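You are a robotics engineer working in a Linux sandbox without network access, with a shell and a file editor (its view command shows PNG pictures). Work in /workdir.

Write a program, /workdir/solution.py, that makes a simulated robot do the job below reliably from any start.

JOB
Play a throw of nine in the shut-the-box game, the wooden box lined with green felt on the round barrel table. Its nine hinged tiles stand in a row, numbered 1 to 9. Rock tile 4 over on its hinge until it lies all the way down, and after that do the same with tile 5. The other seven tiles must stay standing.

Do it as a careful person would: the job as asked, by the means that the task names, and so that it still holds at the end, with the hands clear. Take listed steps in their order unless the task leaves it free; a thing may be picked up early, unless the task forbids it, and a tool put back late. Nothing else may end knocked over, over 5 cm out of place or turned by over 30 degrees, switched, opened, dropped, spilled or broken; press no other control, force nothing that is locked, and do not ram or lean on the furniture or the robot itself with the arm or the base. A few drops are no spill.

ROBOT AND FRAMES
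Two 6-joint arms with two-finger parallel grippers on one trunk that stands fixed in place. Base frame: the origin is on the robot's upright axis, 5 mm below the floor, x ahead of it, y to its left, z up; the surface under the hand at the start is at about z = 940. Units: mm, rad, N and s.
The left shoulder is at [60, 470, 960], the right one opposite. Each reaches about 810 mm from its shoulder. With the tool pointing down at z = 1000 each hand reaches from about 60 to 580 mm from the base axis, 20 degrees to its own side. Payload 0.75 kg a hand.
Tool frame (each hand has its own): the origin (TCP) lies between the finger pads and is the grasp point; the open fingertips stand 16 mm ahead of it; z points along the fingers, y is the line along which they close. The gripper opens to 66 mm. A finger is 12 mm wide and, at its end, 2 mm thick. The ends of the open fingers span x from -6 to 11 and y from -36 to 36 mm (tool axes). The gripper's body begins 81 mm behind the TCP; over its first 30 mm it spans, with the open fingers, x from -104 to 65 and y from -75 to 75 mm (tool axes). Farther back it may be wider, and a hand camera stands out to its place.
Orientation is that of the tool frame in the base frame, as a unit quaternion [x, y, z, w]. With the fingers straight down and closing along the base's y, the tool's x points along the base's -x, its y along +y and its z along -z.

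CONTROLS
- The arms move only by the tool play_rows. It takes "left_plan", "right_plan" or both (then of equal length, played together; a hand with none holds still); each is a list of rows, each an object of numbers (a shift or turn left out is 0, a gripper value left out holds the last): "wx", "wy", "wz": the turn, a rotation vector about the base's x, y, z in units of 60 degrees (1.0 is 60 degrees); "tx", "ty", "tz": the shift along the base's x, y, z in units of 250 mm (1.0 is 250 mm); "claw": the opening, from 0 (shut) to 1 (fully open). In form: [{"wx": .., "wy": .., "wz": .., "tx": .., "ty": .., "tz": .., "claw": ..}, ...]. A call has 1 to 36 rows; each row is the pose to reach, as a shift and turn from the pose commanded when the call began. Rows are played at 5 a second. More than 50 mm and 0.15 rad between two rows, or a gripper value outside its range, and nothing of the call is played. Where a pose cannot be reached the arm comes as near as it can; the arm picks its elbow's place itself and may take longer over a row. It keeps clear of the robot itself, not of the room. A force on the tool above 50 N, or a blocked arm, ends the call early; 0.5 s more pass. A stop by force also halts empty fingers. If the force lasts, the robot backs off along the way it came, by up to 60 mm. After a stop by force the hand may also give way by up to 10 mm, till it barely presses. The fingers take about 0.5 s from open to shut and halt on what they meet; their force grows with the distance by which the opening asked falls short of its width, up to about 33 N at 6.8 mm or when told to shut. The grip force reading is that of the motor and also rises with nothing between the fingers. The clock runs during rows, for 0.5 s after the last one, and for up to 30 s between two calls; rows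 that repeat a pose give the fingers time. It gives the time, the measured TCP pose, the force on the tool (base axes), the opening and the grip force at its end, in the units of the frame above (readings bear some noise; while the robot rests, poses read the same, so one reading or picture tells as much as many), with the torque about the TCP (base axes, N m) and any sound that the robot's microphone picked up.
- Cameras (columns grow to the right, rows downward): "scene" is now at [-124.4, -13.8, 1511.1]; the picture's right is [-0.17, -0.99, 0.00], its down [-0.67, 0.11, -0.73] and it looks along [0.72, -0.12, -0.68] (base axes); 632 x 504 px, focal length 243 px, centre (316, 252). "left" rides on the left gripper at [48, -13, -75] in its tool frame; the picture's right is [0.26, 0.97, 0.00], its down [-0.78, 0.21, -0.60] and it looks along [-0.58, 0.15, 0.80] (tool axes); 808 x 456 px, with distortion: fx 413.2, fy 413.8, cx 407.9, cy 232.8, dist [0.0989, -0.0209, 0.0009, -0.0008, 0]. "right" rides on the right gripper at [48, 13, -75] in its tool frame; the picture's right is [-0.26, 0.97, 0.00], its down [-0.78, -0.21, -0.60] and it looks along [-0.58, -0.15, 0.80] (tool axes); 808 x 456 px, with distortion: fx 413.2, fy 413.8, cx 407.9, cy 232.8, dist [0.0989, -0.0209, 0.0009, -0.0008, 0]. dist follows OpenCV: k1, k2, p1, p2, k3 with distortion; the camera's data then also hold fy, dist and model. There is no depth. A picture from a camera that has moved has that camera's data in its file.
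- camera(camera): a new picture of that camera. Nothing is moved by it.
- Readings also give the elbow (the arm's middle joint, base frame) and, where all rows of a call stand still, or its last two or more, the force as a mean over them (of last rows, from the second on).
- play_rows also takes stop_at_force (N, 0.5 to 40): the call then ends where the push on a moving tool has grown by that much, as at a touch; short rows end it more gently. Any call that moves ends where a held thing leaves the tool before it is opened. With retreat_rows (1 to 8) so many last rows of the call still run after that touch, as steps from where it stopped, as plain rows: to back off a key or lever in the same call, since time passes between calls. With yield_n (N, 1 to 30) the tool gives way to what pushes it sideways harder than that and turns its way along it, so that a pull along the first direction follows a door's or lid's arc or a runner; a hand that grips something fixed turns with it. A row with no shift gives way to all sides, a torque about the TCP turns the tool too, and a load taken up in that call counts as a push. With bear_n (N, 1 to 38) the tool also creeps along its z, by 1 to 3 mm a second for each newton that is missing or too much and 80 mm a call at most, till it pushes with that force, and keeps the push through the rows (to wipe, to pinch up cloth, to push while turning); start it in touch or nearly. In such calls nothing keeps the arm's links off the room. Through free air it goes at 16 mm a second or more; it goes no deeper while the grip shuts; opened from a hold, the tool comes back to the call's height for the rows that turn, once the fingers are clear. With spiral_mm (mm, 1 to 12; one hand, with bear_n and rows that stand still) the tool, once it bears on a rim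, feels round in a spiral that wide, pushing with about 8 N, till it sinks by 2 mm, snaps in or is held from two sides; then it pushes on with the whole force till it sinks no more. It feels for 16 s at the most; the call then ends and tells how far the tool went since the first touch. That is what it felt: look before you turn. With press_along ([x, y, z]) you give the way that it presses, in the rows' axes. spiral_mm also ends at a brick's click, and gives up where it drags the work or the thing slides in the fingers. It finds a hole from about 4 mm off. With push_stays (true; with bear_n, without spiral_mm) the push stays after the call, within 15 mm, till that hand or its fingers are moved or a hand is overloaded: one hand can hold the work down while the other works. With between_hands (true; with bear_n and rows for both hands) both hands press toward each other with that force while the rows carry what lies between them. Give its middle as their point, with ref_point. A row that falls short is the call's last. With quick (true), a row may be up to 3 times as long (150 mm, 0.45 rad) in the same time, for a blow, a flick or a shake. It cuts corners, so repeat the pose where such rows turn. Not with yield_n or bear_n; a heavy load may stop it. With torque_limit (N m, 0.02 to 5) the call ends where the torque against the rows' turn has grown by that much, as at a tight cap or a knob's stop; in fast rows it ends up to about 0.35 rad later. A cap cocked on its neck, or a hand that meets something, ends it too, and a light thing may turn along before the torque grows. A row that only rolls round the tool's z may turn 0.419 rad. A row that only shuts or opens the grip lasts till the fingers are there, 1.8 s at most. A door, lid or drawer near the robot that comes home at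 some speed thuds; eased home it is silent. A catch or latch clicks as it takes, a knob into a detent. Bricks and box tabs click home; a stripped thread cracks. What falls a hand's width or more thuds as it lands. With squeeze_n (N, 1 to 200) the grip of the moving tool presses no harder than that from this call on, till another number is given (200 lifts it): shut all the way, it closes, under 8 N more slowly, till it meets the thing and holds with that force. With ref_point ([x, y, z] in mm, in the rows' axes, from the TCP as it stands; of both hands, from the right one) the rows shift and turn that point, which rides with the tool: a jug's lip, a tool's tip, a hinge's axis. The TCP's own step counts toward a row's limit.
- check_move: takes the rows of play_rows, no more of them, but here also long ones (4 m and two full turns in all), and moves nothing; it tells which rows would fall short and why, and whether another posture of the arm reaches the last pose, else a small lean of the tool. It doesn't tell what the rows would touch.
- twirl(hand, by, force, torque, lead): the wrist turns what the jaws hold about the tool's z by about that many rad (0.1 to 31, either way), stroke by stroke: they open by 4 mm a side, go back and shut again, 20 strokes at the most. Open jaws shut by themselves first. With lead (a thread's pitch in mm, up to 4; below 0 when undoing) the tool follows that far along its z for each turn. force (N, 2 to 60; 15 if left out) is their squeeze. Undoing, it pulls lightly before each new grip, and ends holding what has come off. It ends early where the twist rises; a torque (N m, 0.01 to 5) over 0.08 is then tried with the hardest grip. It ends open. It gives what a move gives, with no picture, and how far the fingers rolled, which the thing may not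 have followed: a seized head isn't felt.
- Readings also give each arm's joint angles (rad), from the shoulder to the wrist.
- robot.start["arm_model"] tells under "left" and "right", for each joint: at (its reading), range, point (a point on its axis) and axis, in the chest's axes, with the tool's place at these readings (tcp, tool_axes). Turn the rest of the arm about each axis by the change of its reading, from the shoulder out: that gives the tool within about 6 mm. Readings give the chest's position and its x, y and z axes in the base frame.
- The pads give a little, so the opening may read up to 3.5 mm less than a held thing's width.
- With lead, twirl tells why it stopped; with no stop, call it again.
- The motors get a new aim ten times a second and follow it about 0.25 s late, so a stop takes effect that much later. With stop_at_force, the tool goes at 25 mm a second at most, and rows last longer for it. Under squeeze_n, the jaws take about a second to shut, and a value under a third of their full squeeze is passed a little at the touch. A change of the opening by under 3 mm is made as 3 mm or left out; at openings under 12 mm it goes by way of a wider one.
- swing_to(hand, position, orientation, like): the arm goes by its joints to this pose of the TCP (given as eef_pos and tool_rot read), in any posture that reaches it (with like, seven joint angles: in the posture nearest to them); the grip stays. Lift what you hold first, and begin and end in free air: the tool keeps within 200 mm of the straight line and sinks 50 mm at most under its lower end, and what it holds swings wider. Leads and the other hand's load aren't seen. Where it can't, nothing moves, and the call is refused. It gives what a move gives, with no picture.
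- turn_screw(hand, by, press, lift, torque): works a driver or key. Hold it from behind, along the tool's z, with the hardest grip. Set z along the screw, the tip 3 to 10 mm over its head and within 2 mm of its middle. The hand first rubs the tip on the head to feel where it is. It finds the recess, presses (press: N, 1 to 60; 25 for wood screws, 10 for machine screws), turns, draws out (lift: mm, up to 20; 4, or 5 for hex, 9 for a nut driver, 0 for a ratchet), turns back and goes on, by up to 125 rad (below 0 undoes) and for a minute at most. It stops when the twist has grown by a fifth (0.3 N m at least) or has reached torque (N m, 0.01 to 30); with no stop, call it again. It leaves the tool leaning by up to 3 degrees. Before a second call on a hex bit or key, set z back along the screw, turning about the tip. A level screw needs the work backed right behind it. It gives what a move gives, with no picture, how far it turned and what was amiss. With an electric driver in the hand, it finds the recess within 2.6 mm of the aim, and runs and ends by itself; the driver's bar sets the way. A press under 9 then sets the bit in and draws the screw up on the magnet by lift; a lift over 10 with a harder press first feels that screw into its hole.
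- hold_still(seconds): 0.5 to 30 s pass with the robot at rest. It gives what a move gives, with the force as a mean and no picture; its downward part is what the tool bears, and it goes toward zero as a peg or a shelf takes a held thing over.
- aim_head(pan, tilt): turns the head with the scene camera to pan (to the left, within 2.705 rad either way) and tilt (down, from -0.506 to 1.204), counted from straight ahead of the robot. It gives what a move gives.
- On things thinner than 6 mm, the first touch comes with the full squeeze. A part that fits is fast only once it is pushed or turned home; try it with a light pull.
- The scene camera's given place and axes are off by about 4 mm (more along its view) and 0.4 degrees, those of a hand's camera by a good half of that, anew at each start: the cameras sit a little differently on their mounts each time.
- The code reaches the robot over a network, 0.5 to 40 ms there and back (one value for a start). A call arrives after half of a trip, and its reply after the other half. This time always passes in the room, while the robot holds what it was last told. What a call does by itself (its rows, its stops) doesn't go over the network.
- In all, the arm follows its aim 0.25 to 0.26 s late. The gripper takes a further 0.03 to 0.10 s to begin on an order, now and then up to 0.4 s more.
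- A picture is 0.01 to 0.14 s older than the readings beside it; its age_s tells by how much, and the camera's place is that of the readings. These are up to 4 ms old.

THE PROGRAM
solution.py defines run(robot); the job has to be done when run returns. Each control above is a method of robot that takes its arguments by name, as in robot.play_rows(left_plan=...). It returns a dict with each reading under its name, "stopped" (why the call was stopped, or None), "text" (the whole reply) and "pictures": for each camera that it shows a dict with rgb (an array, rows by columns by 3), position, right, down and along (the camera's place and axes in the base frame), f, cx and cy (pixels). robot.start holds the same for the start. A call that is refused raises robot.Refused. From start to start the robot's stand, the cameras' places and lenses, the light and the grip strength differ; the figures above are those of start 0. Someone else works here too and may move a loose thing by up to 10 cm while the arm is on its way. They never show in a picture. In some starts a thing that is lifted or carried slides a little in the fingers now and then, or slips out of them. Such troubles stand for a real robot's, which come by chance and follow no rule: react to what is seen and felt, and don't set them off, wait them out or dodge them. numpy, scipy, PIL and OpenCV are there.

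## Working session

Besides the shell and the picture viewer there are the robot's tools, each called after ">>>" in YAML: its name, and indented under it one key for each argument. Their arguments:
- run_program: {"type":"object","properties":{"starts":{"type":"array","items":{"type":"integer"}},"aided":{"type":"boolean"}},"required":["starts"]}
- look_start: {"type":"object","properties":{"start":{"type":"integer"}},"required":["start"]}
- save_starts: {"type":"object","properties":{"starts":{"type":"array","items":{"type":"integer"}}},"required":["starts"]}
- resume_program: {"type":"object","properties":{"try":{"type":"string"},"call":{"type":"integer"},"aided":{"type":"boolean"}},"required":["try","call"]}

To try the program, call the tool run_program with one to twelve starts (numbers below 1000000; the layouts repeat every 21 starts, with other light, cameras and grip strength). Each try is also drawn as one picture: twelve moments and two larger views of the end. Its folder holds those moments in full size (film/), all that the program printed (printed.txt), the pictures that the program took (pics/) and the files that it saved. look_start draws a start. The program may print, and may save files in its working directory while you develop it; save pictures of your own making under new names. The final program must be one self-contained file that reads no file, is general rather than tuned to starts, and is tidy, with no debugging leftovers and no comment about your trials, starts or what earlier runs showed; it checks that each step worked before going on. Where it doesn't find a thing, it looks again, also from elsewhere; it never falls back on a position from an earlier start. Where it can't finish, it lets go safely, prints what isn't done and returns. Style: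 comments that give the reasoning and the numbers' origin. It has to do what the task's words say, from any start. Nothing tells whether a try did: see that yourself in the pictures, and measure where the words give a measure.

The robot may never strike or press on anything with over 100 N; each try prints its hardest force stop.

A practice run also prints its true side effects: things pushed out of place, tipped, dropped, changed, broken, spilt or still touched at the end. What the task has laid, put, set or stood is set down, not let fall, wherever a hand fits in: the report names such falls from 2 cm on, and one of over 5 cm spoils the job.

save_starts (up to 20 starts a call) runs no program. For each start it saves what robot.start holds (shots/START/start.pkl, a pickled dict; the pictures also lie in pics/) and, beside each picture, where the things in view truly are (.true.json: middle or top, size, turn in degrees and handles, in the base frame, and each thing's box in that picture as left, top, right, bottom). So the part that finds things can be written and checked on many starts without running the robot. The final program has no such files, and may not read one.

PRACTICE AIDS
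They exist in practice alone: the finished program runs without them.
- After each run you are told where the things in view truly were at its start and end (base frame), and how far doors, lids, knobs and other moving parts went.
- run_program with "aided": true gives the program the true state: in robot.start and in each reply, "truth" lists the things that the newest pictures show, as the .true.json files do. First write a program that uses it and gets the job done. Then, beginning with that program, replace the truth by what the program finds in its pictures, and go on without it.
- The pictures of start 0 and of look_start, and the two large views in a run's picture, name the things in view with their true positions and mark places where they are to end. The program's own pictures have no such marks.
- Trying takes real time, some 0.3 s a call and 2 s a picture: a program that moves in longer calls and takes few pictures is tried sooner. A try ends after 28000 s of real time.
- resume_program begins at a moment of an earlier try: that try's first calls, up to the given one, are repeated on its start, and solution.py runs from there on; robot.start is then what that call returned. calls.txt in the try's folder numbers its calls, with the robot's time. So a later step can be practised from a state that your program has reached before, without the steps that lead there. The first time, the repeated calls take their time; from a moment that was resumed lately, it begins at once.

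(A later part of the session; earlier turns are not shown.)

```bash
cd /workdir && cat runs/009_start16/printed.txt | cut -c1-260; ls runs/009_start16 runs/009_start16/film runs/009_start16/pics
```

```text
CAL left True [ 3.8 -0.3 -5.2]
CAL right True [-1.7  2.4 -0.7]
== find
== park
    l d [  8.9 290.8   4.5] tip [ 273.8  400.8 1143.1] w 66.0 F [10. -5.  9.] q -0.363 1.607  {} ([619.0, -110.0], -1.0)
    r d [ -27.3 -221.2    3.8] tip [ 272.8 -399.1 1142.1] w 66.0 F [11.  5.  7.] q -0.367 1.613  {} ([619.0, -110.0], -1.0)
FIND [ 618.9 -109.4  939.3] -1.1 ev 80 share 0.62 {} ([619.0, -110.0], -1.0)
== survey right
    r d [192.1 277.3 -85.7] tip [-151.1  -20.5  111.2] w 66.0 F [-12. -13.  -6.] q 0.26 1.286  {} ([619.0, -110.0], -1.0)
LOOK 0 right OK ev 305 share 0.79 doff [ 2.5 -3.4 -3. ] off [ 2.5 -3.4 -3. ] twist [-0.3  1.1  0.2] tip [-148.4  -23.6  108.3] {7: 1.5, 8: 2.0} {} ([619.0, -110.0], -1.0) 2.3s
== hold
    r d [ 76.7 -72.6 -23.3] tip [-70.7 -92.2  84.4] w 66.0 F [-17. -12.  -8.] q 0.396 1.168  {} ([619.0, -110.0], -1.0)
LOOK 1 right OK ev 96 share 0.82 doff [ 0.4  0.2 -0.5] off [ 2.8 -3.2 -3.4] twist [-0.3  1.  -0.2] tip [-70.4 -91.9  83.7] {} {} ([619.0, -110.0], -1.0) 1.3s
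    r d [ 25.5  -3.6 -33.7] tip [-46.3 -96.1  49.8] w 66.0 F [-17. -11.  -3.] q 0.476 1.148  {} ([619.0, -110.0], -1.0)
LOOK 2 right OK ev 83 share 0.78 doff [ 0.1  0.3 -0.2] off [ 3.  -2.9 -3.6] twist [-0.3  1.  -0.2] tip [-46.1 -95.7  49.7] {} {} ([619.0, -110.0], -1.0) 1.3s
    r d [0 0 0] tip [-45.3 -96.5  49.6] w 36.0 F [-16. -10.  -4.] q 0.478 1.148  {} ([619.0, -110.0], -1.0)
    r d [ 15.3   1.1 -33.6] tip [-30.1 -93.2  18.7] w 36.0 F [-5. -2.  2.] q 0.539 1.148  {} ([619.0, -110.0], -1.0)
    r d [ 0.1 -1.8 -2.7] tip [-28.5 -95.   18. ] w 36.0 F [3. 4. 7.] q 0.539 1.152  {} ([619.0, -110.0], -1.0)
    r d [0 0 0] tip [-28.4 -95.2  17.9] w 9.8 F [2. 2. 6.] q 0.539 1.152  {} ([619.0, -110.0], -1.0)
== survey left
    l d [ 203.4 -366.8  -96.7] tip [-140.5  144.4   99.1] w 66.0 F [-16.  18.  -8.] q 0.508 0.958  {} ([619.0, -110.0], -1.0)
LOOK 3 left OK ev 282 share 0.71 doff [-0.6  1.2  0. ] off [-0.5  1.2  0. ] twist [-2.   1.4 -0.5] tip [-141.3  145.7   99.1] {} {} ([619.0, -110.0], -1.0) 2.4s
== tip_over 4
    l d [ 62.1  20.2 -16.9] tip [-74.9 153.6  78.3] w 66.0 F [11. -8.  2.] q 0.445 1.393  {} ([619.0, -110.0], -1.0)
    l d [0 0 0] tip [-74.6 154.   77.4] w 0.0 F [ 8. -5.  0.] q 0.445 1.396  {} ([619.0, -110.0], -1.0)
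LOOK 4 left OK ev 224 share 0.72 doff [8.2 8.8 4.4] off [7.9 9.8 4.4] twist [-2.1  0.2  1.9] tip [-66.3 162.8  81.8] {} {} ([619.0, -110.0], -1.0) 1.2s
    l d [ 17.4 -41.3 -19.8] tip [-49.3 127.1  68.1] w 0.0 F [-16.  14.  -0.] q 0.574 1.23  {} ([619.0, -110.0], -1.0)
    l d [ 1.3 -5.1 -6. ] tip [-47.4 121.8  63. ] w 0.0 F [-17.  12.  -1.] q 0.595 1.208  {} ([619.0, -110.0], -1.0)
LOOK 5 left OK ev 255 share 0.68 doff [ 0.1  0.5 -0.5] off [ 8.  10.3  3.9] twist [-1.3  0.4  1.5] tip [-47.  122.5  62.7] {} {} ([619.0, -110.0], -1.0) 1.0s
    l d [ 16.7 -22.8  -7.7] tip [-29.8 100.4  54.1] w 0.0 F [-20.  15.  -2.] q 0.714 1.026  {} ([619.0, -110.0], -1.0)
LOOK 6 left OK ev 251 share 0.67 doff [-0.  -0.2 -0.5] off [ 8.  10.1  3.4] twist [-2.1  0.4  1.4] tip [-29.9 100.1  53.9] {} {} ([619.0, -110.0], -1.0) 1.2s
    l d [-0.2 -5.1  0.5] tip [-29.7  95.3  53.7] w 0.0 F [-21.  16.  -1.] q 0.726 1.0  {} ([619.0, -110.0], -1.0)
    l d [-0.3 -4.9  0.1] tip [-29.7  90.5  53.5] w 0.0 F [-22.  17.  -2.] q 0.74 0.976  {} ([619.0, -110.0], -1.0)
LOOK 7 left OK ev 284 share 0.72 doff [-0.4 -0.1  0.1] off [7.6 9.9 3.5] twist [-2.2  0.4  1.3] tip [-29.9  90.2  53.4] {} {} ([619.0, -110.0], -1.0) 1.4s
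    l d [-0.1 -5.  -0.3] tip [-30.4  84.6  54. ] w 0.0 F [-19.  15.  -2.] q 0.756 0.949  {} ([619.0, -110.0], -1.0)
    l d [ 0.4 -5.   0.5] tip [-26.4  83.5  56.5] w 0.0 F [-19.  15.   0.] q 0.771 0.909  {} ([619.0, -110.0], -1.0)
LOOK 8 left OK ev 270 share 0.71 doff [-0.2  0.   1. ] off [7.4 9.9 4.5] twist [-1.8  0.7  1.1] tip [-26.6  83.3  57.5] {} {} ([619.0, -110.0], -1.0) 1.3s
    l d [-3.4 -4.9 -2.7] tip [-25.4  83.6  55.5] w 0.0 F [-19.  20.   1.] q 0.777 0.906  {} ([619.0, -111.0], -1.0)
    l d [-4.6 -4.8 -0.8] tip [-26.6  81.   57.1] w 0.0 F [-17.  20.   2.] q 0.777 0.904  {} ([620.0, -112.0], -1.0)
LOOK 9 left OK ev 270 share 0.70 doff [-1.1  1.8 -0.9] off [ 6.3 11.7  3.6] twist [-2.1  0.3  1.3] tip [-27.7  82.8  56.1] {} {} ([620.0, -112.0], -1.0) 1.6s
    l d [-2.3 -5.  -1. ] tip [-26.9  80.9  56.4] w 0.0 F [-20.  24.   1.] q 0.785 0.887  {} ([621.0, -114.0], -1.0)
    l d [-3.  -4.9 -0.8] tip [-27.1  78.5  57.1] w 0.0 F [-20.  25.   0.] q 0.792 0.871  {} ([622.0, -116.0], -1.0)
LOOK 10 left OK ev 285 share 0.72 doff [-2.3  4.4  0.8] off [ 4.1 16.2  4.4] twist [-1.8  0.8  1.1] tip [-29.3  83.   58. ] {} {} ([622.0, -116.0], -1.0) 1.6s
    l d [-0.7 -5.  -3.1] tip [-27.7  79.7  55.6] w 0.0 F [-21.  26.  -0.] q 0.812 0.845  {4: 0.2} ([625.0, -121.0], -2.0)
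    l d [-2.3 -5.   0.5] tip [-26.1  78.4  57.9] w 0.0 F [-21.  29.   1.] q 0.824 0.808  {4: 0.2} ([625.0, -121.0], -2.0)
LOOK 11 left OK ev 271 share 0.70 doff [-3.9  3.7 -1. ] off [ 0.2 20.   3.4] twist [-2.   0.4  1.6] tip [-29.8  82.5  57. ] {} {4: 0.2} ([625.0, -121.0], -2.0) 1.5s
    l d [-0.2 -4.9 -1.9] tip [-28.5  79.6  56.2] w 0.0 F [-20.  27.   4.] q 0.841 0.78  {4: 0.3} ([626.0, -124.0], -2.0)
    l d [-1.6 -5.  -0.2] tip [-26.7  77.1  58. ] w 0.0 F [-21.  31.   1.] q 0.857 0.749  {4: 0.4} ([627.0, -126.0], -2.0)
LOOK 12 left OK ev 277 share 0.71 doff [-2.5  4.7 -0.1] off [-2.2 24.7  3.3] twist [-2.3  0.2  1.7] tip [-29.2  81.7  58. ] {} {4: 0.4} ([627.0, -126.0], -2.0) 1.6s
    l d [-0.9 -5.1 -2.6] tip [-25.8  80.9  55.7] w 0.0 F [-19.  32.   3.] q 0.878 0.712  {4: 0.5} ([628.0, -128.0], -2.0)
    l d [-4.2 -4.8 -0.1] tip [-25.7  79.   57.6] w 0.0 F [-20.  34.   2.] q 0.892 0.677  {4: 0.6} ([628.0, -129.0], -2.0)
LOOK 13 left OK ev 285 share 0.72 doff [-2.2  3.   0.1] off [-4.3 27.8  3.4] twist [-2.   0.4  1.6] tip [-28.   81.8  58. ] {} {4: 0.6} ([628.0, -129.0], -2.0) 1.5s
    l d [-2.1 -4.9 -2.7] tip [-36.7  71.2  26.6] w 0.0 F [-12.  24.  -3.] q 0.937 0.67  {4: 3.1} ([630.0, -132.0], -2.0)
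    l d [ 6.1 -4.6 31.6] tip [-30.4  68.9  43.1] w 0.0 F [ 18. -14.   5.] q 0.963 0.574 stopped in row 6 (left hand): the force on the tool passed its limit at 50 N (the readings are from after the stop); the commanded pose is now the measured one {4: 7.7} ([6
LOOK 14 left OK ev 212 share 0.64 doff [-7.3  9.8 -0.8] off [-11.5  37.6   2.7] twist [-0.6  0.5  2.6] tip [-37.9  78.4  42.2] {4: 8.0} {4: 7.7} ([635.0, -142.0], -3.0) 1.4s
    l d [ 7.4 -4.9 14. ] tip [-30.3  73.4  67.3] w 0.0 F [-23.  18.  -3.] q 1.035 0.377  {4: 7.7} ([635.0, -142.0], -3.0)
    l d [ 0.3 -5.2 -9.2] tip [-28.   71.8  66.4] w 0.0 F [-6.  5.  5.] q 1.108 0.234  {4: 7.7} ([635.0, -142.0], -3.0)
LOOK 15 left OK ev 244 share 0.71 doff [-0.8 -0.9  1. ] off [-12.2  36.8   3.6] twist [-1.6  0.5  1.8] tip [-28.4  71.   67.4] {4: 7.5} {4: 7.7} ([635.0, -142.0], -3.0) 1.6s
    l d [-1.5 -5.1 -8.6] tip [-27.3  69.3  67.8] w 0.0 F [4. 0. 5.] q 1.117 0.223  {4: 7.7} ([635.0, -142.0], -3.0)
    l d [-2.4 -5.1 -8.3] tip [-30.8  68.   68.2] w 0.0 F [-10.   8.   5.] q 1.093 0.267  {4: 7.7} ([635.0, -142.0], -3.0)
LOOK 16 left OK ev 254 share 0.73 doff [-0.   1.  -0.3] off [-12.2  37.7   3.3] twist [-1.8  0.4  2. ] tip [-31.   69.1  67.8] {4: 7.5} {4: 7.7} ([635.0, -142.0], -3.0) 1.5s
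    l d [ 1.  -5.3 -8.3] tip [-31.9  68.7  68. ] w 0.0 F [-7.  8.  8.] q 1.1 0.248  {4: 7.7} ([635.0, -142.0], -3.0)
    l d [ 2.  -5.2 -8.4] tip [-31.1  69.1  67.9] w 0.0 F [-7.  6. 11.] q 1.108 0.232  {4: 7.7} ([635.0, -142.0], -3.0)
LOOK 17 left OK ev 250 share 0.72 doff [ 0.1 -0.8  0.1] off [-12.1  36.9   3.4] twist [-1.7  0.4  1.9] tip [-30.9  68.2  68. ] {4: 7.5} {4: 7.7} ([635.0, -142.0], -3.0) 1.6s
    l d [ 1.1 -5.1 -8.2] tip [-31.   67.2  68.1] w 0.0 F [ 2.  2. 11.] q 1.115 0.22  {4: 7.7} ([635.0, -142.0], -3.0)
    l d [ 1.2 -5.2 -8. ] tip [-31.2  67.3  68.1] w 0.0 F [ 6. -0. 13.] q 1.103 0.244  {4: 7.7} ([635.0, -142.0], -3.0)
LOOK 18 left OK ev 253 share 0.73 doff [-0.3  0.6 -0. ] off [-12.4  37.6   3.4] twist [-1.7  0.4  1.9] tip [-31.3  68.   67.9] {4: 7.5} {4: 7.7} ([635.0, -142.0], -3.0) 1.4s
    l d [-1.   0.9 14.8] tip [-31.9  69.8  67.9] w 0.0 F [11. -4. 10.] q 1.058 0.333  {4: 7.7} ([635.0, -142.0], -3.0)
    l d [-0.4 -0.6 14.8] tip [-37.9  64.7  68.7] w 0.0 F [-7.  4.  3.] q 1.087 0.267  {4: 7.7} ([635.0, -142.0], -3.0)
    l d [ 5.5  4.3 13.9] tip [-35.8  65.2  76.8] w 0.0 F [-8.  3.  1.] q 1.098 0.23  {4: 7.7} ([635.0, -142.0], -3.0)
    l d [3.5 3.6 6. ] tip [-32.   68.5  83.1] w 0.0 F [-6.  1.  3.] q 1.1 0.213  {4: 7.7} ([635.0, -142.0], -3.0)
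    l d [-23.7  36.6  43.9] tip [-51.6 101.8 100.9] w 0.0 F [ 28. -23.   2.] q 0.799 0.691  {4: 7.7} ([635.0, -141.0], -3.0)
    l d [-5.4  3.6 25.5] tip [-56.4 105.3 124.2] w 0.0 F [ 13. -10.  -3.] q 0.757 0.702  {4: 7.7} ([635.0, -141.0], -3.0)
    l d [-281.2  395.1   77.2] tip [-358.2  505.3  235.8] w 0.0 F [10. -7. 10.] q -0.288 1.438  {4: 7.7} ([635.0, -141.0], -3.0)
    l d [  0.5  -2.2 -35.5] tip [-359.5  503.6  201.1] w 0.0 F [12. -6. 11.] q -0.298 1.573  {4: 7.7} ([635.0, -141.0], -3.0)
== let_go
    r d [0 0 0] tip [ -15.  -123.8   17.7] w 36.0 F [3. 1. 2.] q 0.541 1.154  {4: 7.7} ([635.0, -141.0], -3.0)
    r d [-0.7 -0.4 20. ] tip [ -15.7 -123.    20.7] w 36.0 F [11.  6. -3.] q 0.536 1.154  {4: 7.7} ([635.0, -141.0], -3.0)
    r d [-0.  -1.2 17. ] tip [ -14.1 -123.2   35.5] w 36.0 F [ 3.  1. -8.] q 0.517 1.145  {4: 7.7} ([635.0, -141.0], -3.0)
    r d [-4.2 -2.4 49.7] tip [ -15.1 -124.1   88.3] w 36.0 F [10.  5. -2.] q 0.438 1.127  {4: 7.7} ([635.0, -141.0], -3.0)
== survey right
    r d [-125.7  111.8   26.9] tip [-143.1  -14.9  118. ] w 36.0 F [ 2.  2. -8.] q 0.291 1.21  {4: 7.7} ([635.0, -141.0], -3.0)
    r d [0 0 0] tip [-144.5  -14.5  119.9] w 66.0 F [-0. -1. -9.] q 0.291 1.203  {4: 7.7} ([635.0, -141.0], -3.0)
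LOOK 19 right OK ev 243 share 0.72 doff [-18.2  24.2   0.5] off [-14.8  21.6  -3.1] twist [-0.1  1.   2.1] tip [-162.4    9.9  120.4] {4: 7.5, 6: 1.5} {4: 7.7} ([635.0, -141.0], -3.0) 2.3s
== hold
    r d [  90.  -106.   -35.4] tip [-75.  -95.4 102.7] w 66.0 F [-18. -10.  -8.] q 0.361 1.169  {4: 7.7} ([635.0, -141.0], -3.0)
    r d [  5.6   0.3 -17.6] tip [-70.  -95.3  85.8] w 66.0 F [-18. -10.  -8.] q 0.398 1.157  {4: 7.7} ([635.0, -141.0], -3.0)
LOOK 20 right OK ev 95 share 0.80 doff [ 3.5  3.7 -1.7] off [-11.2  25.2  -4.8] twist [0.2 1.  1.8] tip [-66.4 -91.8  84.2] {} {4: 7.7} ([635.0, -141.0], -3.0) 1.1s
    r d [ 21.4  -3.7 -34.2] tip [-45.2 -96.2  52.8] w 66.0 F [-5. -2.  3.] q 0.464 1.157  {4: 7.7} ([635.0, -141.0], -3.0)
LOOK 21 right OK ev 84 share 0.79 doff [-0.2  1.3 -0.3] off [-11.4  26.6  -5.1] twist [0.2 0.9 1.7] tip [-45.1 -94.9  52.7] {} {4: 7.7} ([635.0, -141.0], -3.0) 1.4s
    r d [0 0 0] tip [-45.5 -94.9  52.1] w 36.0 F [-6. -3.  2.] q 0.464 1.157  {4: 7.7} ([635.0, -141.0], -3.0)
    r d [ 15.5  -0.4 -36.1] tip [-28.7 -94.2  17.6] w 36.0 F [1. 1. 6.] q 0.531 1.162  {4: 7.7} ([635.0, -141.0], -3.0)
    r d [0 0 0] tip [-28.6 -95.3  16.2] w 9.8 F [-14.  -8.  -0.] q 0.532 1.164  {4: 7.7} ([635.0, -140.0], -3.0)
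== survey left
    l d [ 206.5 -365.   -94.3] tip [-138.8  146.1   98.2] w 0.0 F [-16.  18.  -7.] q 0.548 0.962  {4: 7.7} ([635.0, -140.0], -3.0)
    l d [0 0 0] tip [-139.   144.2   98.9] w 66.0 F [-9. 12. -3.] q 0.55 0.962  {4: 7.7} ([635.0, -140.0], -3.0)
LOOK 22 left OK ev 245 share 0.69 doff [-6.8 -9.1 -3.6] off [-19.4  28.6  -0.2] twist [-1.7  1.5  1.6] tip [-145.8  135.1   95.3] {4: 7.5} {4: 7.7} ([635.0, -140.0], -3.0) 2.1s
== tip_over 4
    l d [ 67.3  31.1 -14.8] tip [-74.2 157.   92.8] w 66.0 F [ 1. -3.  5.] q 0.513 1.368  {4: 7.7} ([635.0, -140.0], -3.0)
    l d [0 0 0] tip [-73.6 156.6  92.3] w 0.0 F [-1. -1.  3.] q 0.515 1.37  {4: 7.7} ([635.0, -140.0], -3.0)
LOOK 23 left OK ev 58 share 0.44 doff [ 7.3  8.  -8.4] off [-12.   36.5  -8.6] twist [-0.1  0.3  4. ] tip [-66.2 164.6  83.7] {} {4: 7.7} ([635.0, -140.0], -3.0) 1.2s
    l d [ 17.4 -43.2 -21.5] tip [-50.8 125.7  54.4] w 0.0 F [-16.  13.   3.] q 0.674 1.171  {4: 7.7} ([635.0, -140.0], -3.0)
    l d [ 2.5 -3.6  7.3] tip [-47.2 121.8  61.1] w 0.0 F [-14.  13.   3.] q 0.681 1.145  {4: 7.7} ([635.0, -140.0], -3.0)
LOOK 24 left OK ev 178 share 0.68 doff [ 2.   5.9 12.1] off [-10.   42.3   3.4] twist [-1.8  0.3  4.1] tip [-45.4 127.6  73.3] {} {4: 7.7} ([635.0, -140.0], -3.0) 1.2s
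    l d [ 14.9 -27.9 -18.2] tip [-28.9 100.   54.1] w 0.0 F [-16.  11.   5.] q 0.827 0.937  {4: 7.7} ([635.0, -140.0], -3.0)
LOOK 25 left OK ev 221 share 0.70 doff [ 0.7  0.3 -0.4] off [-9.2 42.6  3.1] twist [-1.9  0.3  3.9] tip [-28.  100.3  53.7] {4: 7.5} {4: 7.7} ([635.0, -140.0], -3.0) 1.5s
    l d [-2.  -4.9  0.6] tip [-29.3  95.9  54.5] w 0.0 F [-17.  12.   5.] q 0.836 0.922  {4: 7.7} ([635.0, -140.0], -3.0)
    l d [-0.7 -5.  -0.6] tip [-30.9  90.9  54.2] w 0.0 F [-17.  14.   5.] q 0.848 0.901  {4: 7.7} ([635.0, -140.0], -3.0)
LOOK 26 left OK ev 250 share 0.73 doff [ 0.4 -0.3 -0. ] off [-8.9 42.3  3.1] twist [-1.9  0.4  3.8] tip [-30.5  90.8  54.1] {4: 7.5} {4: 7.7} ([635.0, -140.0], -3.0) 1.5s
    l d [ 0.3 -5.  -0.9] tip [-30.5  85.5  52.7] w 0.0 F [-17.  13.   5.] q 0.866 0.867  {4: 7.7} ([635.0, -140.0], -3.0)
    l d [ 0.4 -4.9  1.4] tip [-29.   80.2  54.6] w 0.0 F [-19.  14.   5.] q 0.885 0.827  {4: 7.7} ([635.0, -140.0], -3.0)
LOOK 27 left OK ev 259 share 0.72 doff [ 0.1 -0.3 -0.2] off [-8.7 42.   2.8] twist [-1.9  0.4  3.6] tip [-29.   80.1  54.5] {4: 7.0} {4: 7.7} ([635.0, -140.0], -3.0) 1.6s
    l d [-1.1 -5.   1.4] tip [-28.3  76.4  55.6] w 0.0 F [-20.  15.   5.] q 0.899 0.796  {4: 7.7} ([635.0, -141.0], -3.0)
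    l d [-1.7 -4.9  1.5] tip [-26.5  74.2  57.1] w 0.0 F [-8.  8.  5.] q 0.916 0.757  {4: 7.7} ([635.0, -143.0], -3.0)
LOOK 28 left OK ev 261 share 0.72 doff [-0.2  2.   0.1] off [-8.9 44.   2.9] twist [-1.9  0.5  3.1] tip [-26.7  76.3  57.2] {4: 7.0} {4: 7.7} ([635.0, -143.0], -3.0) 1.6s
    l d [-3.3 -4.9 -0.2] tip [-26.5  75.5  57.5] w 0.0 F [-20.  17.   4.] q 0.918 0.752  {4: 7.8} ([636.0, -143.0], -3.0)
    l d [-3.5 -4.8 -0.2] tip [-26.   73.8  57.5] w 0.0 F [-16.  15.   3.] q 0.929 0.735  {4: 7.8} ([636.0, -145.0], -3.0)
LOOK 29 left OK ev 245 share 0.70 doff [-0.5  2.7 -0.1] off [-9.3 46.7  2.8] twist [-1.9  0.5  2.9] tip [-26.5  76.1  57.8] {4: 7.5} {4: 7.8} ([636.0, -145.0], -3.0) 1.6s
    l d [-3.5 -4.9 -0.7] tip [-26.5  75.1  58.1] w 0.0 F [-18.  21.   5.] q 0.932 0.728  {4: 7.9} ([636.0, -146.0], -2.0)
    l d [-3.5 -4.9 -0.6] tip [-25.9  72.7  58.3] w 0.0 F [-21.  23.   4.] q 0.948 0.695  {4: 7.9} ([637.0, -148.0], -2.0)
LOOK 30 left OK ev 249 share 0.71 doff [-0.8  2.9  0.3] off [-10.1  49.7   3.1] twist [-2.   0.5  2.5] tip [-26.6  75.7  58.6] {4: 7.5} {4: 7.9} ([637.0, -148.0], -2.0) 1.6s
    l d [-3.4 -4.9 -1.3] tip [-26.5  74.2  58.6] w 0.0 F [-4. 14.  6.] q 0.949 0.695  {4: 8.0} ([637.0, -149.0], -2.0)
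    l d [-3.5 -4.9 -0.8] tip [-26.2  72.8  59.1] w 0.0 F [-19.  23.   5.] q 0.96 0.67  {4: 8.0} ([638.0, -151.0], -2.0)
LOOK 31 left OK ev 250 share 0.71 doff [-0.6  2.9 -0.2] off [-10.6  52.6   2.9] twist [-1.9  0.5  2.1] tip [-26.6  75.6  58.8] {4: 7.5} {4: 8.0} ([638.0, -151.0], -2.0) 1.6s
< truncated lines 125-143 >
...[641.0, -163.0], -2.0)
    l d [-0.6  1.4 14.8] tip [-28.2  61.7  60.4] w 0.0 F [26. 12. -1.] q 1.162 0.267  {3: 0.2, 4: 24.5} ([640.0, -162.0], -1.0)
    l d [ 0.5  2.2 14.2] tip [-28.9  61.7  60.5] w 0.0 F [29.  8. -4.] q 1.154 0.284  {3: 0.2, 4: 24.5} ([640.0, -162.0], -1.0)
    l d [ 1.2  2.2 14.1] tip [-91.7  10.   98.7] w 0.0 F [-9.  4.  4.] q 1.124 0.241  {1: 0.5, 3: 0.2, 4: 27.3} ([636.0, -146.0], -2.0)
    l d [ 64.   51.5 -23.6] tip [-37.   55.6  67.3] w 0.0 F [-4. -1.  2.] q 1.114 0.347  {1: 0.5, 3: 0.2, 4: 27.3} ([636.0, -145.0], -2.0)
    l d [9.3 7.9 7.4] tip [-21.5  70.   79. ] w 0.0 F [-5.  1.  3.] q 1.15 0.244  {1: 0.5, 3: 0.2, 4: 27.3} ([636.0, -145.0], -2.0)
    l d [-6.1 -6.1 -4.1] tip [-22.7  67.7  69.4] w 0.0 F [-10.   6.   0.] q 1.14 0.293  {1: 0.5, 3: 0.2, 4: 27.3} ([636.0, -145.0], -2.0)
    l d [-4.8 -3.7  5.4] tip [-29.9  62.6  81.7] w 0.0 F [ 4. -0.  2.] q 1.15 0.236  {1: 0.5, 3: 0.2, 4: 27.3} ([636.0, -145.0], -2.0)
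    l d [-25.8  39.9  34.9] tip [-56.7  95.9  90.7] w 0.0 F [ 24. -19.  -2.] q 0.796 0.857  {1: 0.5, 3: 0.2, 4: 27.3} ([634.0, -142.0], -2.0)
    l d [-0.2  6.4 25.3] tip [-56.1 102.  110.3] w 0.0 F [-2. -1. -9.] q 0.764 0.857  {1: 0.5, 3: 0.2, 4: 27.3} ([634.0, -142.0], -2.0)
    l d [-280.1  396.3   93.1] tip [-356.7  504.   237.9] w 0.0 F [ -0.  -2. -10.] q -0.229 1.375  {1: 0.5, 3: 0.2, 4: 27.3} ([634.0, -142.0], -2.0)
    l d [ -1.1  -0.6 -37.5] tip [-359.1  505.3  204.3] w 0.0 F [10. -7. 11.] q -0.269 1.534  {1: 0.5, 3: 0.2, 4: 27.3} ([634.0, -142.0], -2.0)
== let_go
    r d [0 0 0] tip [-26.3 -97.7  15.9] w 35.8 F [8. 4. 3.] q 0.532 1.168  {1: 0.5, 3: 0.2, 4: 27.3} ([634.0, -142.0], -2.0)
    r d [-0.7 -0.4 20. ] tip [-27.8 -96.   15.4] w 35.8 F [ 4.  2. -4.] q 0.532 1.168  {1: 0.5, 3: 0.2, 4: 27.3} ([634.0, -142.0], -2.0)
    r d [ 0.7 -2.  20.5] tip [-28.1 -96.8  28.7] w 35.8 F [ 5.  4. -5.] q 0.511 1.164  {1: 0.5, 3: 0.2, 4: 27.3} ([634.0, -142.0], -2.0)
    r d [ 1.3 -1.1  7.2] tip [-27.  -97.2  35.7] w 35.8 F [ 4.  4. -5.] q 0.501 1.164  {1: 0.5, 3: 0.2, 4: 27.3} ([634.0, -142.0], -2.0)
    r d [-4.2 -2.3 49.7] tip [-27.1 -97.   84.5] w 35.8 F [ 1.  1. -7.] q 0.429 1.147  {1: 0.5, 3: 0.2, 4: 27.3} ([634.0, -142.0], -2.0)
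== survey right
    r d [-114.3   84.9   30.6] tip [-142.3  -15.8  125.8] w 35.8 F [11.  9. -1.] q 0.253 1.239  {1: 0.5, 3: 0.2, 4: 27.3} ([634.0, -142.0], -2.0)
    r d [0 0 0] tip [-143.8  -14.3  125.8] w 65.8 F [10.  8. -0.] q 0.253 1.239  {1: 0.5, 3: 0.2, 4: 27.3} ([634.0, -142.0], -2.0)
LOOK 38 right OK ev 252 share 0.72 doff [-1.8  1.3  1.8] off [-13.1  27.8  -3.2] twist [-0.2  1.2  0.5] tip [-145.5  -12.9  127.7] {4: 27.5} {1: 0.5, 3: 0.2, 4: 27.3} ([634.0, -142.0], -2.0) 2.2s
== press 4
    r d [ 83.6  51.  -28.5] tip [-65.7  37.1 111.7] w 65.8 F [-18. -12.  -6.] q 0.497 0.981  {1: 0.5, 3: 0.2, 4: 27.3} ([634.0, -142.0], -2.0)
    r d [  5.5   3.9 -12.1] tip [-59.5  41.1 100.9] w 65.8 F [-19. -14.  -7.] q 0.531 0.962  {1: 0.5, 3: 0.2, 4: 27.3} ([634.0, -142.0], -2.0)
    r d [0 0 0] tip [-59.6  41.3 100.9] w 0.0 F [-14.  -8.  -3.] q 0.531 0.962  {1: 0.5, 3: 0.2, 4: 27.3} ([634.0, -142.0], -2.0)
LOOK 39 right OK ev 159 share 0.72 doff [-0.8  1.3  0.1] off [-14.   29.2  -3.1] twist [-0.   1.1  0.6] tip [-60.3  42.4 100.9] {4: 26.5} {1: 0.5, 3: 0.2, 4: 27.3} ([634.0, -142.0], -2.0) 0.9s
    r d [ 27.3  23.1 -20.7] tip [-31.6  64.8  78. ] w 0.0 F [-20. -15.  -5.] q 0.646 0.873  {1: 0.5, 3: 0.2, 4: 27.3} ([634.0, -142.0], -2.0)
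    r d [-1.   1.9  2.5] tip [-30.2  68.   80.8] w 0.0 F [2. 1. 4.] q 0.648 0.869  {1: 0.5, 3: 0.2, 4: 27.3} ([634.0, -142.0], -2.0)
LOOK 40 right OK ev 163 share 0.73 doff [-0.3  0.5 -0.1] off [-14.3  29.7  -3.3] twist [-0.1  1.2  0.6] tip [-30.2  68.2  81. ] {4: 28.5} {1: 0.5, 3: 0.2, 4: 27.3} ([634.0, -142.0], -2.0) 1.3s
    r d [ -2.   -2.7 -10.4] tip [-32.6  66.7  71.7] w 0.0 F [8. 5. 5.] q 0.648 0.888  {1: 0.5, 3: 0.2, 4: 27.3} ([634.0, -142.0], -2.0)
    r d [ 0.5 -7.3 -8.1] tip [-35.1  61.   66.1] w 0.0 F [-18. -11.  -5.] q 0.648 0.89  {1: 0.5, 3: 0.2, 4: 27.3} ([634.0, -142.0], -2.0)
    r d [ 2.5 -5.8 -3.6] tip [-34.9  60.9  66. ] w 0.0 F [11. 10. 11.] q 0.649 0.89  {1: 0.5, 3: 0.2, 4: 27.3} ([634.0, -142.0], -2.0)
    r d [ 2.3 -5.7 -3.5] tip [-34.7  60.9  65.8] w 0.0 F [16. 17. 15.] q 0.644 0.899  {1: 0.5, 3: 0.2, 4: 27.3} ([634.0, -142.0], -2.0)
LOOK 41 right OK ev 136 share 0.65 doff [ 0.4  1.3 -0. ] off [-13.9  30.9  -3.3] twist [-1.   1.2  0.5] tip [-34.   62.1  66.2] {4: 28.5} {1: 0.5, 3: 0.2, 4: 27.3} ([634.0, -142.0], -2.0) 1.4s
    r d [ 1.5 -6.  -3.5] tip [-32.1  55.6  65.9] w 0.0 F [16. 16. 16.] q 0.641 0.902  {1: 0.5, 3: 0.2, 4: 27.3} ([637.0, -148.0], 0.0)
    r d [-0.2 -4.7 -5.1] tip [-32.4  52.6  65.6] w 0.0 F [15. 16. 15.] q 0.635 0.909  {1: 0.5, 3: 0.2, 4: 27.3} ([637.0, -151.0], 0.0)
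    r d [ 0.2 -4.5 -6.1] tip [-33.   46.4  65.3] w 0.0 F [-10.  -0.   7.] q 0.632 0.908  {1: 0.5, 3: 0.2, 4: 27.4} ([637.0, -156.0], 1.0)
LOOK 42 right OK ev 114 share 0.61 doff [-2.6 14.3  0.8] off [-16.2  45.3  -2.5] twist [-0.2  0.9 -1.1] tip [-35.1  60.7  66.6] {4: 26.5} {1: 0.5, 3: 0.2, 4: 27.4} ([637.0, -156.0], 1.0) 1.8s
    r d [ 2.7 -5.5 -4.1] tip [-35.1  56.8  66. ] w 0.0 F [-9. -0.  9.] q 0.634 0.899  {1: 0.5, 3: 0.2, 4: 27.4} ([638.0, -160.0], 1.0)
    r d [ 2.4 -5.4 -5. ] tip [-34.7  56.6  65.9] w 0.0 F [-6.  6. 14.] q 0.632 0.902  {1: 0.5, 3: 0.2, 4: 27.4} ([638.0, -160.0], 1.0)
    r d [-1.8 -1.2 19.9] tip [-29.9  47.6  66.5] w 0.0 F [18. 16. 16.] q 0.628 0.909  {1: 0.5, 3: 0.2, 4: 27.5} ([642.0, -169.0], 0.0)
    r d [-6.3  7.7 19.3] tip [-31.1  47.   66.4] w 0.0 F [19. 13.  7.] q 0.621 0.92  {1: 0.5, 3: 0.2, 4: 27.5} ([641.0, -170.0], 1.0)
    r d [-5.1  8.3 19.4] tip [-35.8  51.3  66.3] w 0.0 F [-1. -2. -8.] q 0.621 0.918  {1: 0.5, 3: 0.2, 4: 27.5} ([641.0, -170.0], 1.0)
    r d [-0.7  3.9 19.5] tip [-34.9  57.1  84.3] w 0.0 F [12.  8. -1.] q 0.614 0.885  {1: 0.5, 3: 0.2, 4: 27.5} ([641.0, -170.0], 1.0)
    r d [-6.6 -4.3 49.4] tip [-37.6  56.  138.3] w 0.0 F [21. 14.  6.] q 0.553 0.85  {1: 0.5, 3: 0.2, 4: 27.5} ([641.0, -170.0], 1.0)
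== survey right
    r d [-104.9  -65.9  -22.5] tip [-145.4  -15.7  127.3] w 0.0 F [17. 12.  5.] q 0.215 1.299  {1: 0.5, 3: 0.2, 4: 27.5} ([641.0, -170.0], 1.0)
    r d [  0.7   0.8 -12.3] tip [-147.4  -17.4  120.7] w 0.0 F [11.  6.  5.] q 0.213 1.318  {1: 0.5, 3: 0.2, 4: 27.5} ([641.0, -170.0], 1.0)
    r d [0 0 0] tip [-147.5  -17.   119.8] w 66.0 F [13.  9.  8.] q 0.213 1.321  {1: 0.5, 3: 0.2, 4: 27.5} ([641.0, -170.0], 1.0)
LOOK 43 right OK ev 249 share 0.71 doff [-4.5 16.8 -1. ] off [-20.4  62.1  -3.5] twist [-0.2  1.2 -1.7] tip [-151.9   -0.2  119.2] {4: 26.5, 6: 1.5} {1: 0.5, 3: 0.2, 4: 27.5} ([641.0, -170.0], 1.0) 2.1s
== press 4
    r d [ 89.9  38.4 -20. ] tip [-66.5  41.3 104.4] w 66.0 F [-18. -11.  -5.] q 0.456 1.068  {1: 0.5, 3: 0.2, 4: 27.5} ([641.0, -170.0], 1.0)
    r d [0 0 0] tip [-65.4  41.8 105.5] w 0.0 F [-14.  -7.  -5.] q 0.456 1.068  {1: 0.5, 3: 0.2, 4: 27.5} ([641.0, -170.0], 1.0)
LOOK 44 right OK ev 155 share 0.73 doff [ 1.1 -1.3 -0.1] off [-19.3  60.8  -3.6] twist [-0.2  1.1 -1.6] tip [-64.1  40.3 105.7] {4: 26.5} {1: 0.5, 3: 0.2, 4: 27.5} ([641.0, -170.0], 1.0) 0.8s
    r d [ 31.7  25.8 -25.3] tip [-31.3  64.9  80.1] w 0.0 F [-21. -14.  -6.] q 0.618 0.892  {1: 0.5, 3: 0.2, 4: 27.5} ([641.0, -170.0], 1.0)
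LOOK 45 right OK ev 152 share 0.71 doff [ 0.6 -1.2  0.4] off [-18.7  59.6  -3.2] twist [-0.3  1.2 -1.5] tip [-30.8  63.6  80.5] {4: 26.5} {1: 0.5, 3: 0.2, 4: 27.5} ([641.0, -170.0], 1.0) 1.4s
    r d [-1.4  3.3 -9.9] tip [-31.3  66.6  72.6] w 0.0 F [ 2. -1.  4.] q 0.628 0.895  {1: 0.5, 3: 0.2, 4: 27.5} ([641.0, -170.0], 1.0)
    r d [-1.  -5.8 -8.7] tip [-32.7  64.2  66. ] w 0.0 F [3. 2. 5.] q 0.63 0.908  {1: 0.5, 3: 0.2, 4: 27.5} ([641.0, -170.0], 1.0)
    r d [ 0.2 -5.8 -2.6] tip [-33.4  63.4  63.7] w 0.0 F [22. 16. 12.] q 0.627 0.922  {1: 0.5, 3: 0.2, 4: 27.5} ([641.0, -171.0], 1.0)
    r d [ 0.9 -5.9 -0.5] tip [-33.9  61.5  63.7] w 0.0 F [19. 17. 11.] q 0.62 0.93  {1: 0.5, 3: 0.2, 4: 27.5} ([640.0, -172.0], 1.0)
LOOK 46 right OK ev 127 share 0.65 doff [0.6 2.1 0.1] off [-18.1  61.7  -3.1] twist [-0.2  1.1 -1.7] tip [-33.2  63.7  64. ] {4: 26.5} {1: 0.5, 3: 0.2, 4: 27.5} ([640.0, -172.0], 1.0) 1.7s
    r d [ 0.6 -6.2 -0.8] tip [-33.7  58.   63.8] w 0.0 F [20. 18. 14.] q 0.607 0.949  {1: 0.5, 3: 0.2, 4: 27.6} ([641.0, -177.0], 1.0)
    r d [ 1.  -5.8 -2.4] tip [-33.4  53.9  63.7] w 0.0 F [19. 17. 15.] q 0.597 0.967  {1: 0.5, 3: 0.2, 4: 27.6} ([641.0, -181.0], 2.0)
    r d [ 0.8 -5.4 -3.9] tip [-32.6  47.5  63.7] w 0.0 F [16. 15. 16.] q 0.583 0.997  {1: 0.5, 3: 0.2, 4: 27.6} ([643.0, -187.0], 3.0)
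LOOK 47 right OK ev 113 share 0.63 doff [-0.8 15.9  0.5] off [-18.6  77.7  -2.6] twist [-0.3  1.4 -3.8] tip [-33.4  63.4  64.5] {4: 26.5} {1: 0.5, 3: 0.2, 4: 27.6} ([643.0, -187.0], 3.0) 1.7s
    r d [ 0.8 -5.9 -1.4] tip [-32.4  56.8  64.2] w 0.0 F [16. 15. 16.] q 0.571 1.018  {1: 0.5, 3: 0.2, 4: 27.7} ([644.0, -193.0], 3.0)
    r d [-0.1 -5.4 -3.1] tip [-32.3  53.4  64.5] w 0.0 F [17. 15. 16.] q 0.562 1.033  {1: 0.5, 3: 0.2, 4: 27.7} ([644.0, -196.0], 4.0)
    r d [-0.2 -4.8 -4.7] tip [-32.5  50.2  64.3] w 0.0 F [13. 14. 16.] q 0.552 1.051  {1: 0.5, 3: 0.2, 4: 27.7} ([644.0, -199.0], 4.0)
    r d [-1.8 -1.1 19.9] tip [-32.5  44.9  64.3] w 0.0 F [18. 15. 10.] q 0.543 1.063  {1: 0.5, 3: 0.2, 4: 27.7} ([645.0, -204.0], 5.0)
    r d [-1.8  4.2 19.8] tip [-33.4  43.2  64.8] w 0.0 F [ 0.  3. -4.] q 0.543 1.058  {1: 0.5, 3: 0.2, 4: 27.8} ([645.0, -205.0], 5.0)
    r d [-0.9  5.7 19.3] tip [-30.5  43.7  76.1] w 0.0 F [10.  5. -3.] q 0.532 1.049  {1: 0.5, 3: 0.2, 4: 27.8} ([645.0, -205.0], 5.0)
    r d [-3.4  5.4  8.1] tip [-33.8  50.4  82.8] w 0.0 F [ 4.  1. -5.] q 0.525 1.045  {1: 0.5, 3: 0.2, 4: 27.8} ([645.0, -205.0], 5.0)
    r d [-6.8 -3.9 49.4] tip [-36.8  49.5 135. ] w 0.0 F [11.  6. -0.] q 0.463 1.012  {1: 0.5, 3: 0.2, 4: 27.8} ([645.0, -205.0], 5.0)
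== survey right
    r d [-105.3  -59.5  -19.1] tip [-144.4  -15.1  130.6] w 0.0 F [16.  9.  4.] q 0.159 1.367  {1: 0.5, 3: 0.2, 4: 27.8} ([645.0, -205.0], 5.0)
    r d [ -0.1   0.3 -15.6] tip [-148.6  -15.5  121.2] w 0.0 F [11.  8.  8.] q 0.157 1.393  {1: 0.5, 3: 0.2, 4: 27.8} ([645.0, -205.0], 5.0)
    r d [0 0 0] tip [-148.6  -15.5  121.2] w 66.0 F [11.  7.  6.] q 0.157 1.393  {1: 0.5, 3: 0.2, 4: 27.8} ([645.0, -205.0], 5.0)
LOOK 48 right OK ev 200 share 0.64 doff [-6.1 32.6  3.3] off [-24.1 110.4   0.7] twist [-1.2  1.6 -5.8] tip [-154.5   17.2  124.6] {4: 26.0} {1: 0.5, 3: 0.2, 4: 27.8} ([645.0, -205.0], 5.0) 2.3s
== hold
    r d [  82.3 -113.4  -39.6] tip [-73.9 -96.3  89.9] w 66.0 F [-16.  -6.  -5.] q 0.26 1.368  {1: 0.5, 3: 0.2, 4: 27.8} ([645.0, -205.0], 5.0)
LOOK 49 right OK ev 68 share 0.81 doff [-0.  -6.  -0.6] off [-24.3 104.4   0.1] twist [-1.8  1.6 -6.3] tip [ -73.9 -102.6   89.5] {} {1: 0.5, 3: 0.2, 4: 27.8} ([645.0, -205.0], 5.0) 1.3s
    r d [ 29.3   6.9 -39.4] tip [-46.7 -95.5  49.6] w 66.0 F [-18.  -6.  -2.] q 0.384 1.309  {1: 0.5, 3: 0.2, 4: 27.8} ([645.0, -205.0], 5.0)
LOOK 50 right OK ev 74 share 0.78 doff [-2.  -7.4  2.5] off [-26.4  97.    2.6] twist [-1.3  3.1 -6.3] tip [ -48.5 -102.7   52.2] {} {1: 0.5, 3: 0.2, 4: 27.8} ([645.0, -205.0], 5.0) 1.4s
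    r d [0 0 0] tip [ -47.5 -102.4   52.7] w 36.0 F [-12.  -4.  -0.] q 0.387 1.302  {1: 0.5, 3: 0.2, 4: 27.8} ([645.0, -205.0], 5.0)
    r d [ 17.6   7.  -36.7] tip [-31.  -96.2  14.9] w 36.0 F [-17.  -6.  -2.] q 0.471 1.293  {1: 0.5, 3: 0.2, 4: 27.8} ([645.0, -205.0], 5.0)
    r d [0 0 0] tip [-30.1 -95.2  15.3] w 10.8 F [-21.  -8.  -0.] q 0.476 1.286  {1: 0.5, 3: 0.2, 4: 27.8} ([645.0, -206.0], 5.0)
== survey left
    l d [ 205.5 -366.1  -98. ] tip [-137.9  145.    98.5] w 0.0 F [-14.  17.  -4.] q 0.585 0.93  {1: 0.5, 3: 0.2, 4: 27.8} ([645.0, -206.0], 5.0)
    l d [0 0 0] tip [-138.1  143.    99.4] w 65.8 F [-15.  18.  -7.] q 0.586 0.929  {1: 0.5, 3: 0.2, 4: 27.8} ([645.0, -206.0], 5.0)
LOOK 51 left OK ev 208 share 0.61 doff [ 7.6 50.2 -3.4] off [ -5.8 110.9  -0.1] twist [-0.7  1.  -5.6] tip [-130.5  193.1   96. ] {4: 29.5} {1: 0.5, 3: 0.2, 4: 27.8} ([645.0, -206.0], 5.0) 2.1s
== tip_over 5
Traceback (most recent call last):
  File "solution.py", line 770, in run
    try: _run(_Proxy(robot))
         ~~~~^^^^^^^^^^^^^^^
  File "solution.py", line 717, in run
    Game(robot).play()
    ~~~~~~~~~~~~~~~~^^
  File "solution.py", line 705, in play
    self.tip_over(tile)
    ~~~~~~~~~~~~~^^^^^^
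  File "solution.py", line 748, in w
    print('==',name,*[getattr(x,'side',x) for x in a]); return f(self,*a,**k)
                                                               ~^^^^^^^^^^^^^
  File "solution.py", line 636, in tip_over
    tilt = arm.least_tilt(self.to_base([x, end, 60]), heading, 42)
  File "solution.py", line 487, in least_tilt
    raise Trouble(f"the {self.side} arm does not reach that far")
<run_path>.Trouble: the left arm does not reach that far
runs/009_start16:
calls.txt
film
film.png
log.pkl
pics
printed.txt
solution.py

runs/009_start16/film:
00_0s.png
01_14s.png
02_40s.png
03_59s.png
04_77s.png
05_96s.png
06_123s.png
07_147s.png
08_175s.png
09_208s.png
10_258s.png
11_297s.png

runs/009_start16/pics:
000_left.json
000_left.png
000_right.json
000_right.png
000_scene.json
000_scene.png
005_scene.json
005_scene.png
007_right.json
007_right.png
010_right.json
010_right.png
012_right.json
012_right.png
020_left.json
020_left.png
024_left.json
024_left.png
027_left.json
027_left.png
030_left.json
030_left.png
033_left.json
033_left.png
037_left.json
037_left.png
040_left.json
040_left.png
044_left.json
044_left.png
047_left.json
047_left.png
051_left.json
051_left.png
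054_left.json
054_left.png
058_left.json
058_left.png
062_left.json
062_left.png
065_left.json
065_left.png
069_left.json
069_left.png
072_left.json
072_left.png
091_right.json
091_right.png
095_right.json
095_right.png
097_right.json
097_right.png
105_left.json
105_left.png
109_left.json
109_left.png
112_left.json
112_left.png
115_left.json
115_left.png
118_left.json
118_left.png
121_left.json
121_left.png
125_left.json
125_left.png
128_left.json
128_left.png
132_left.json
132_left.png
135_left.json
135_left.png
138_left.json
138_left.png
142_left.json
142_left.png
145_left.json
145_left.png
148_left.json
148_left.png
152_left.json
152_left.png
155_left.json
155_left.png
178_right.json
178_right.png
182_right.json
182_right.png
186_right.json
186_right.png
191_right.json
191_right.png
195_right.json
195_right.png
208_right.json
208_right.png
211_right.json
211_right.png
213_right.json
213_right.png
219_right.json
219_right.png
223_right.json
223_right.png
236_right.json
236_right.png
238_right.json
238_right.png
241_right.json
241_right.png
247_left.json
247_left.png
```

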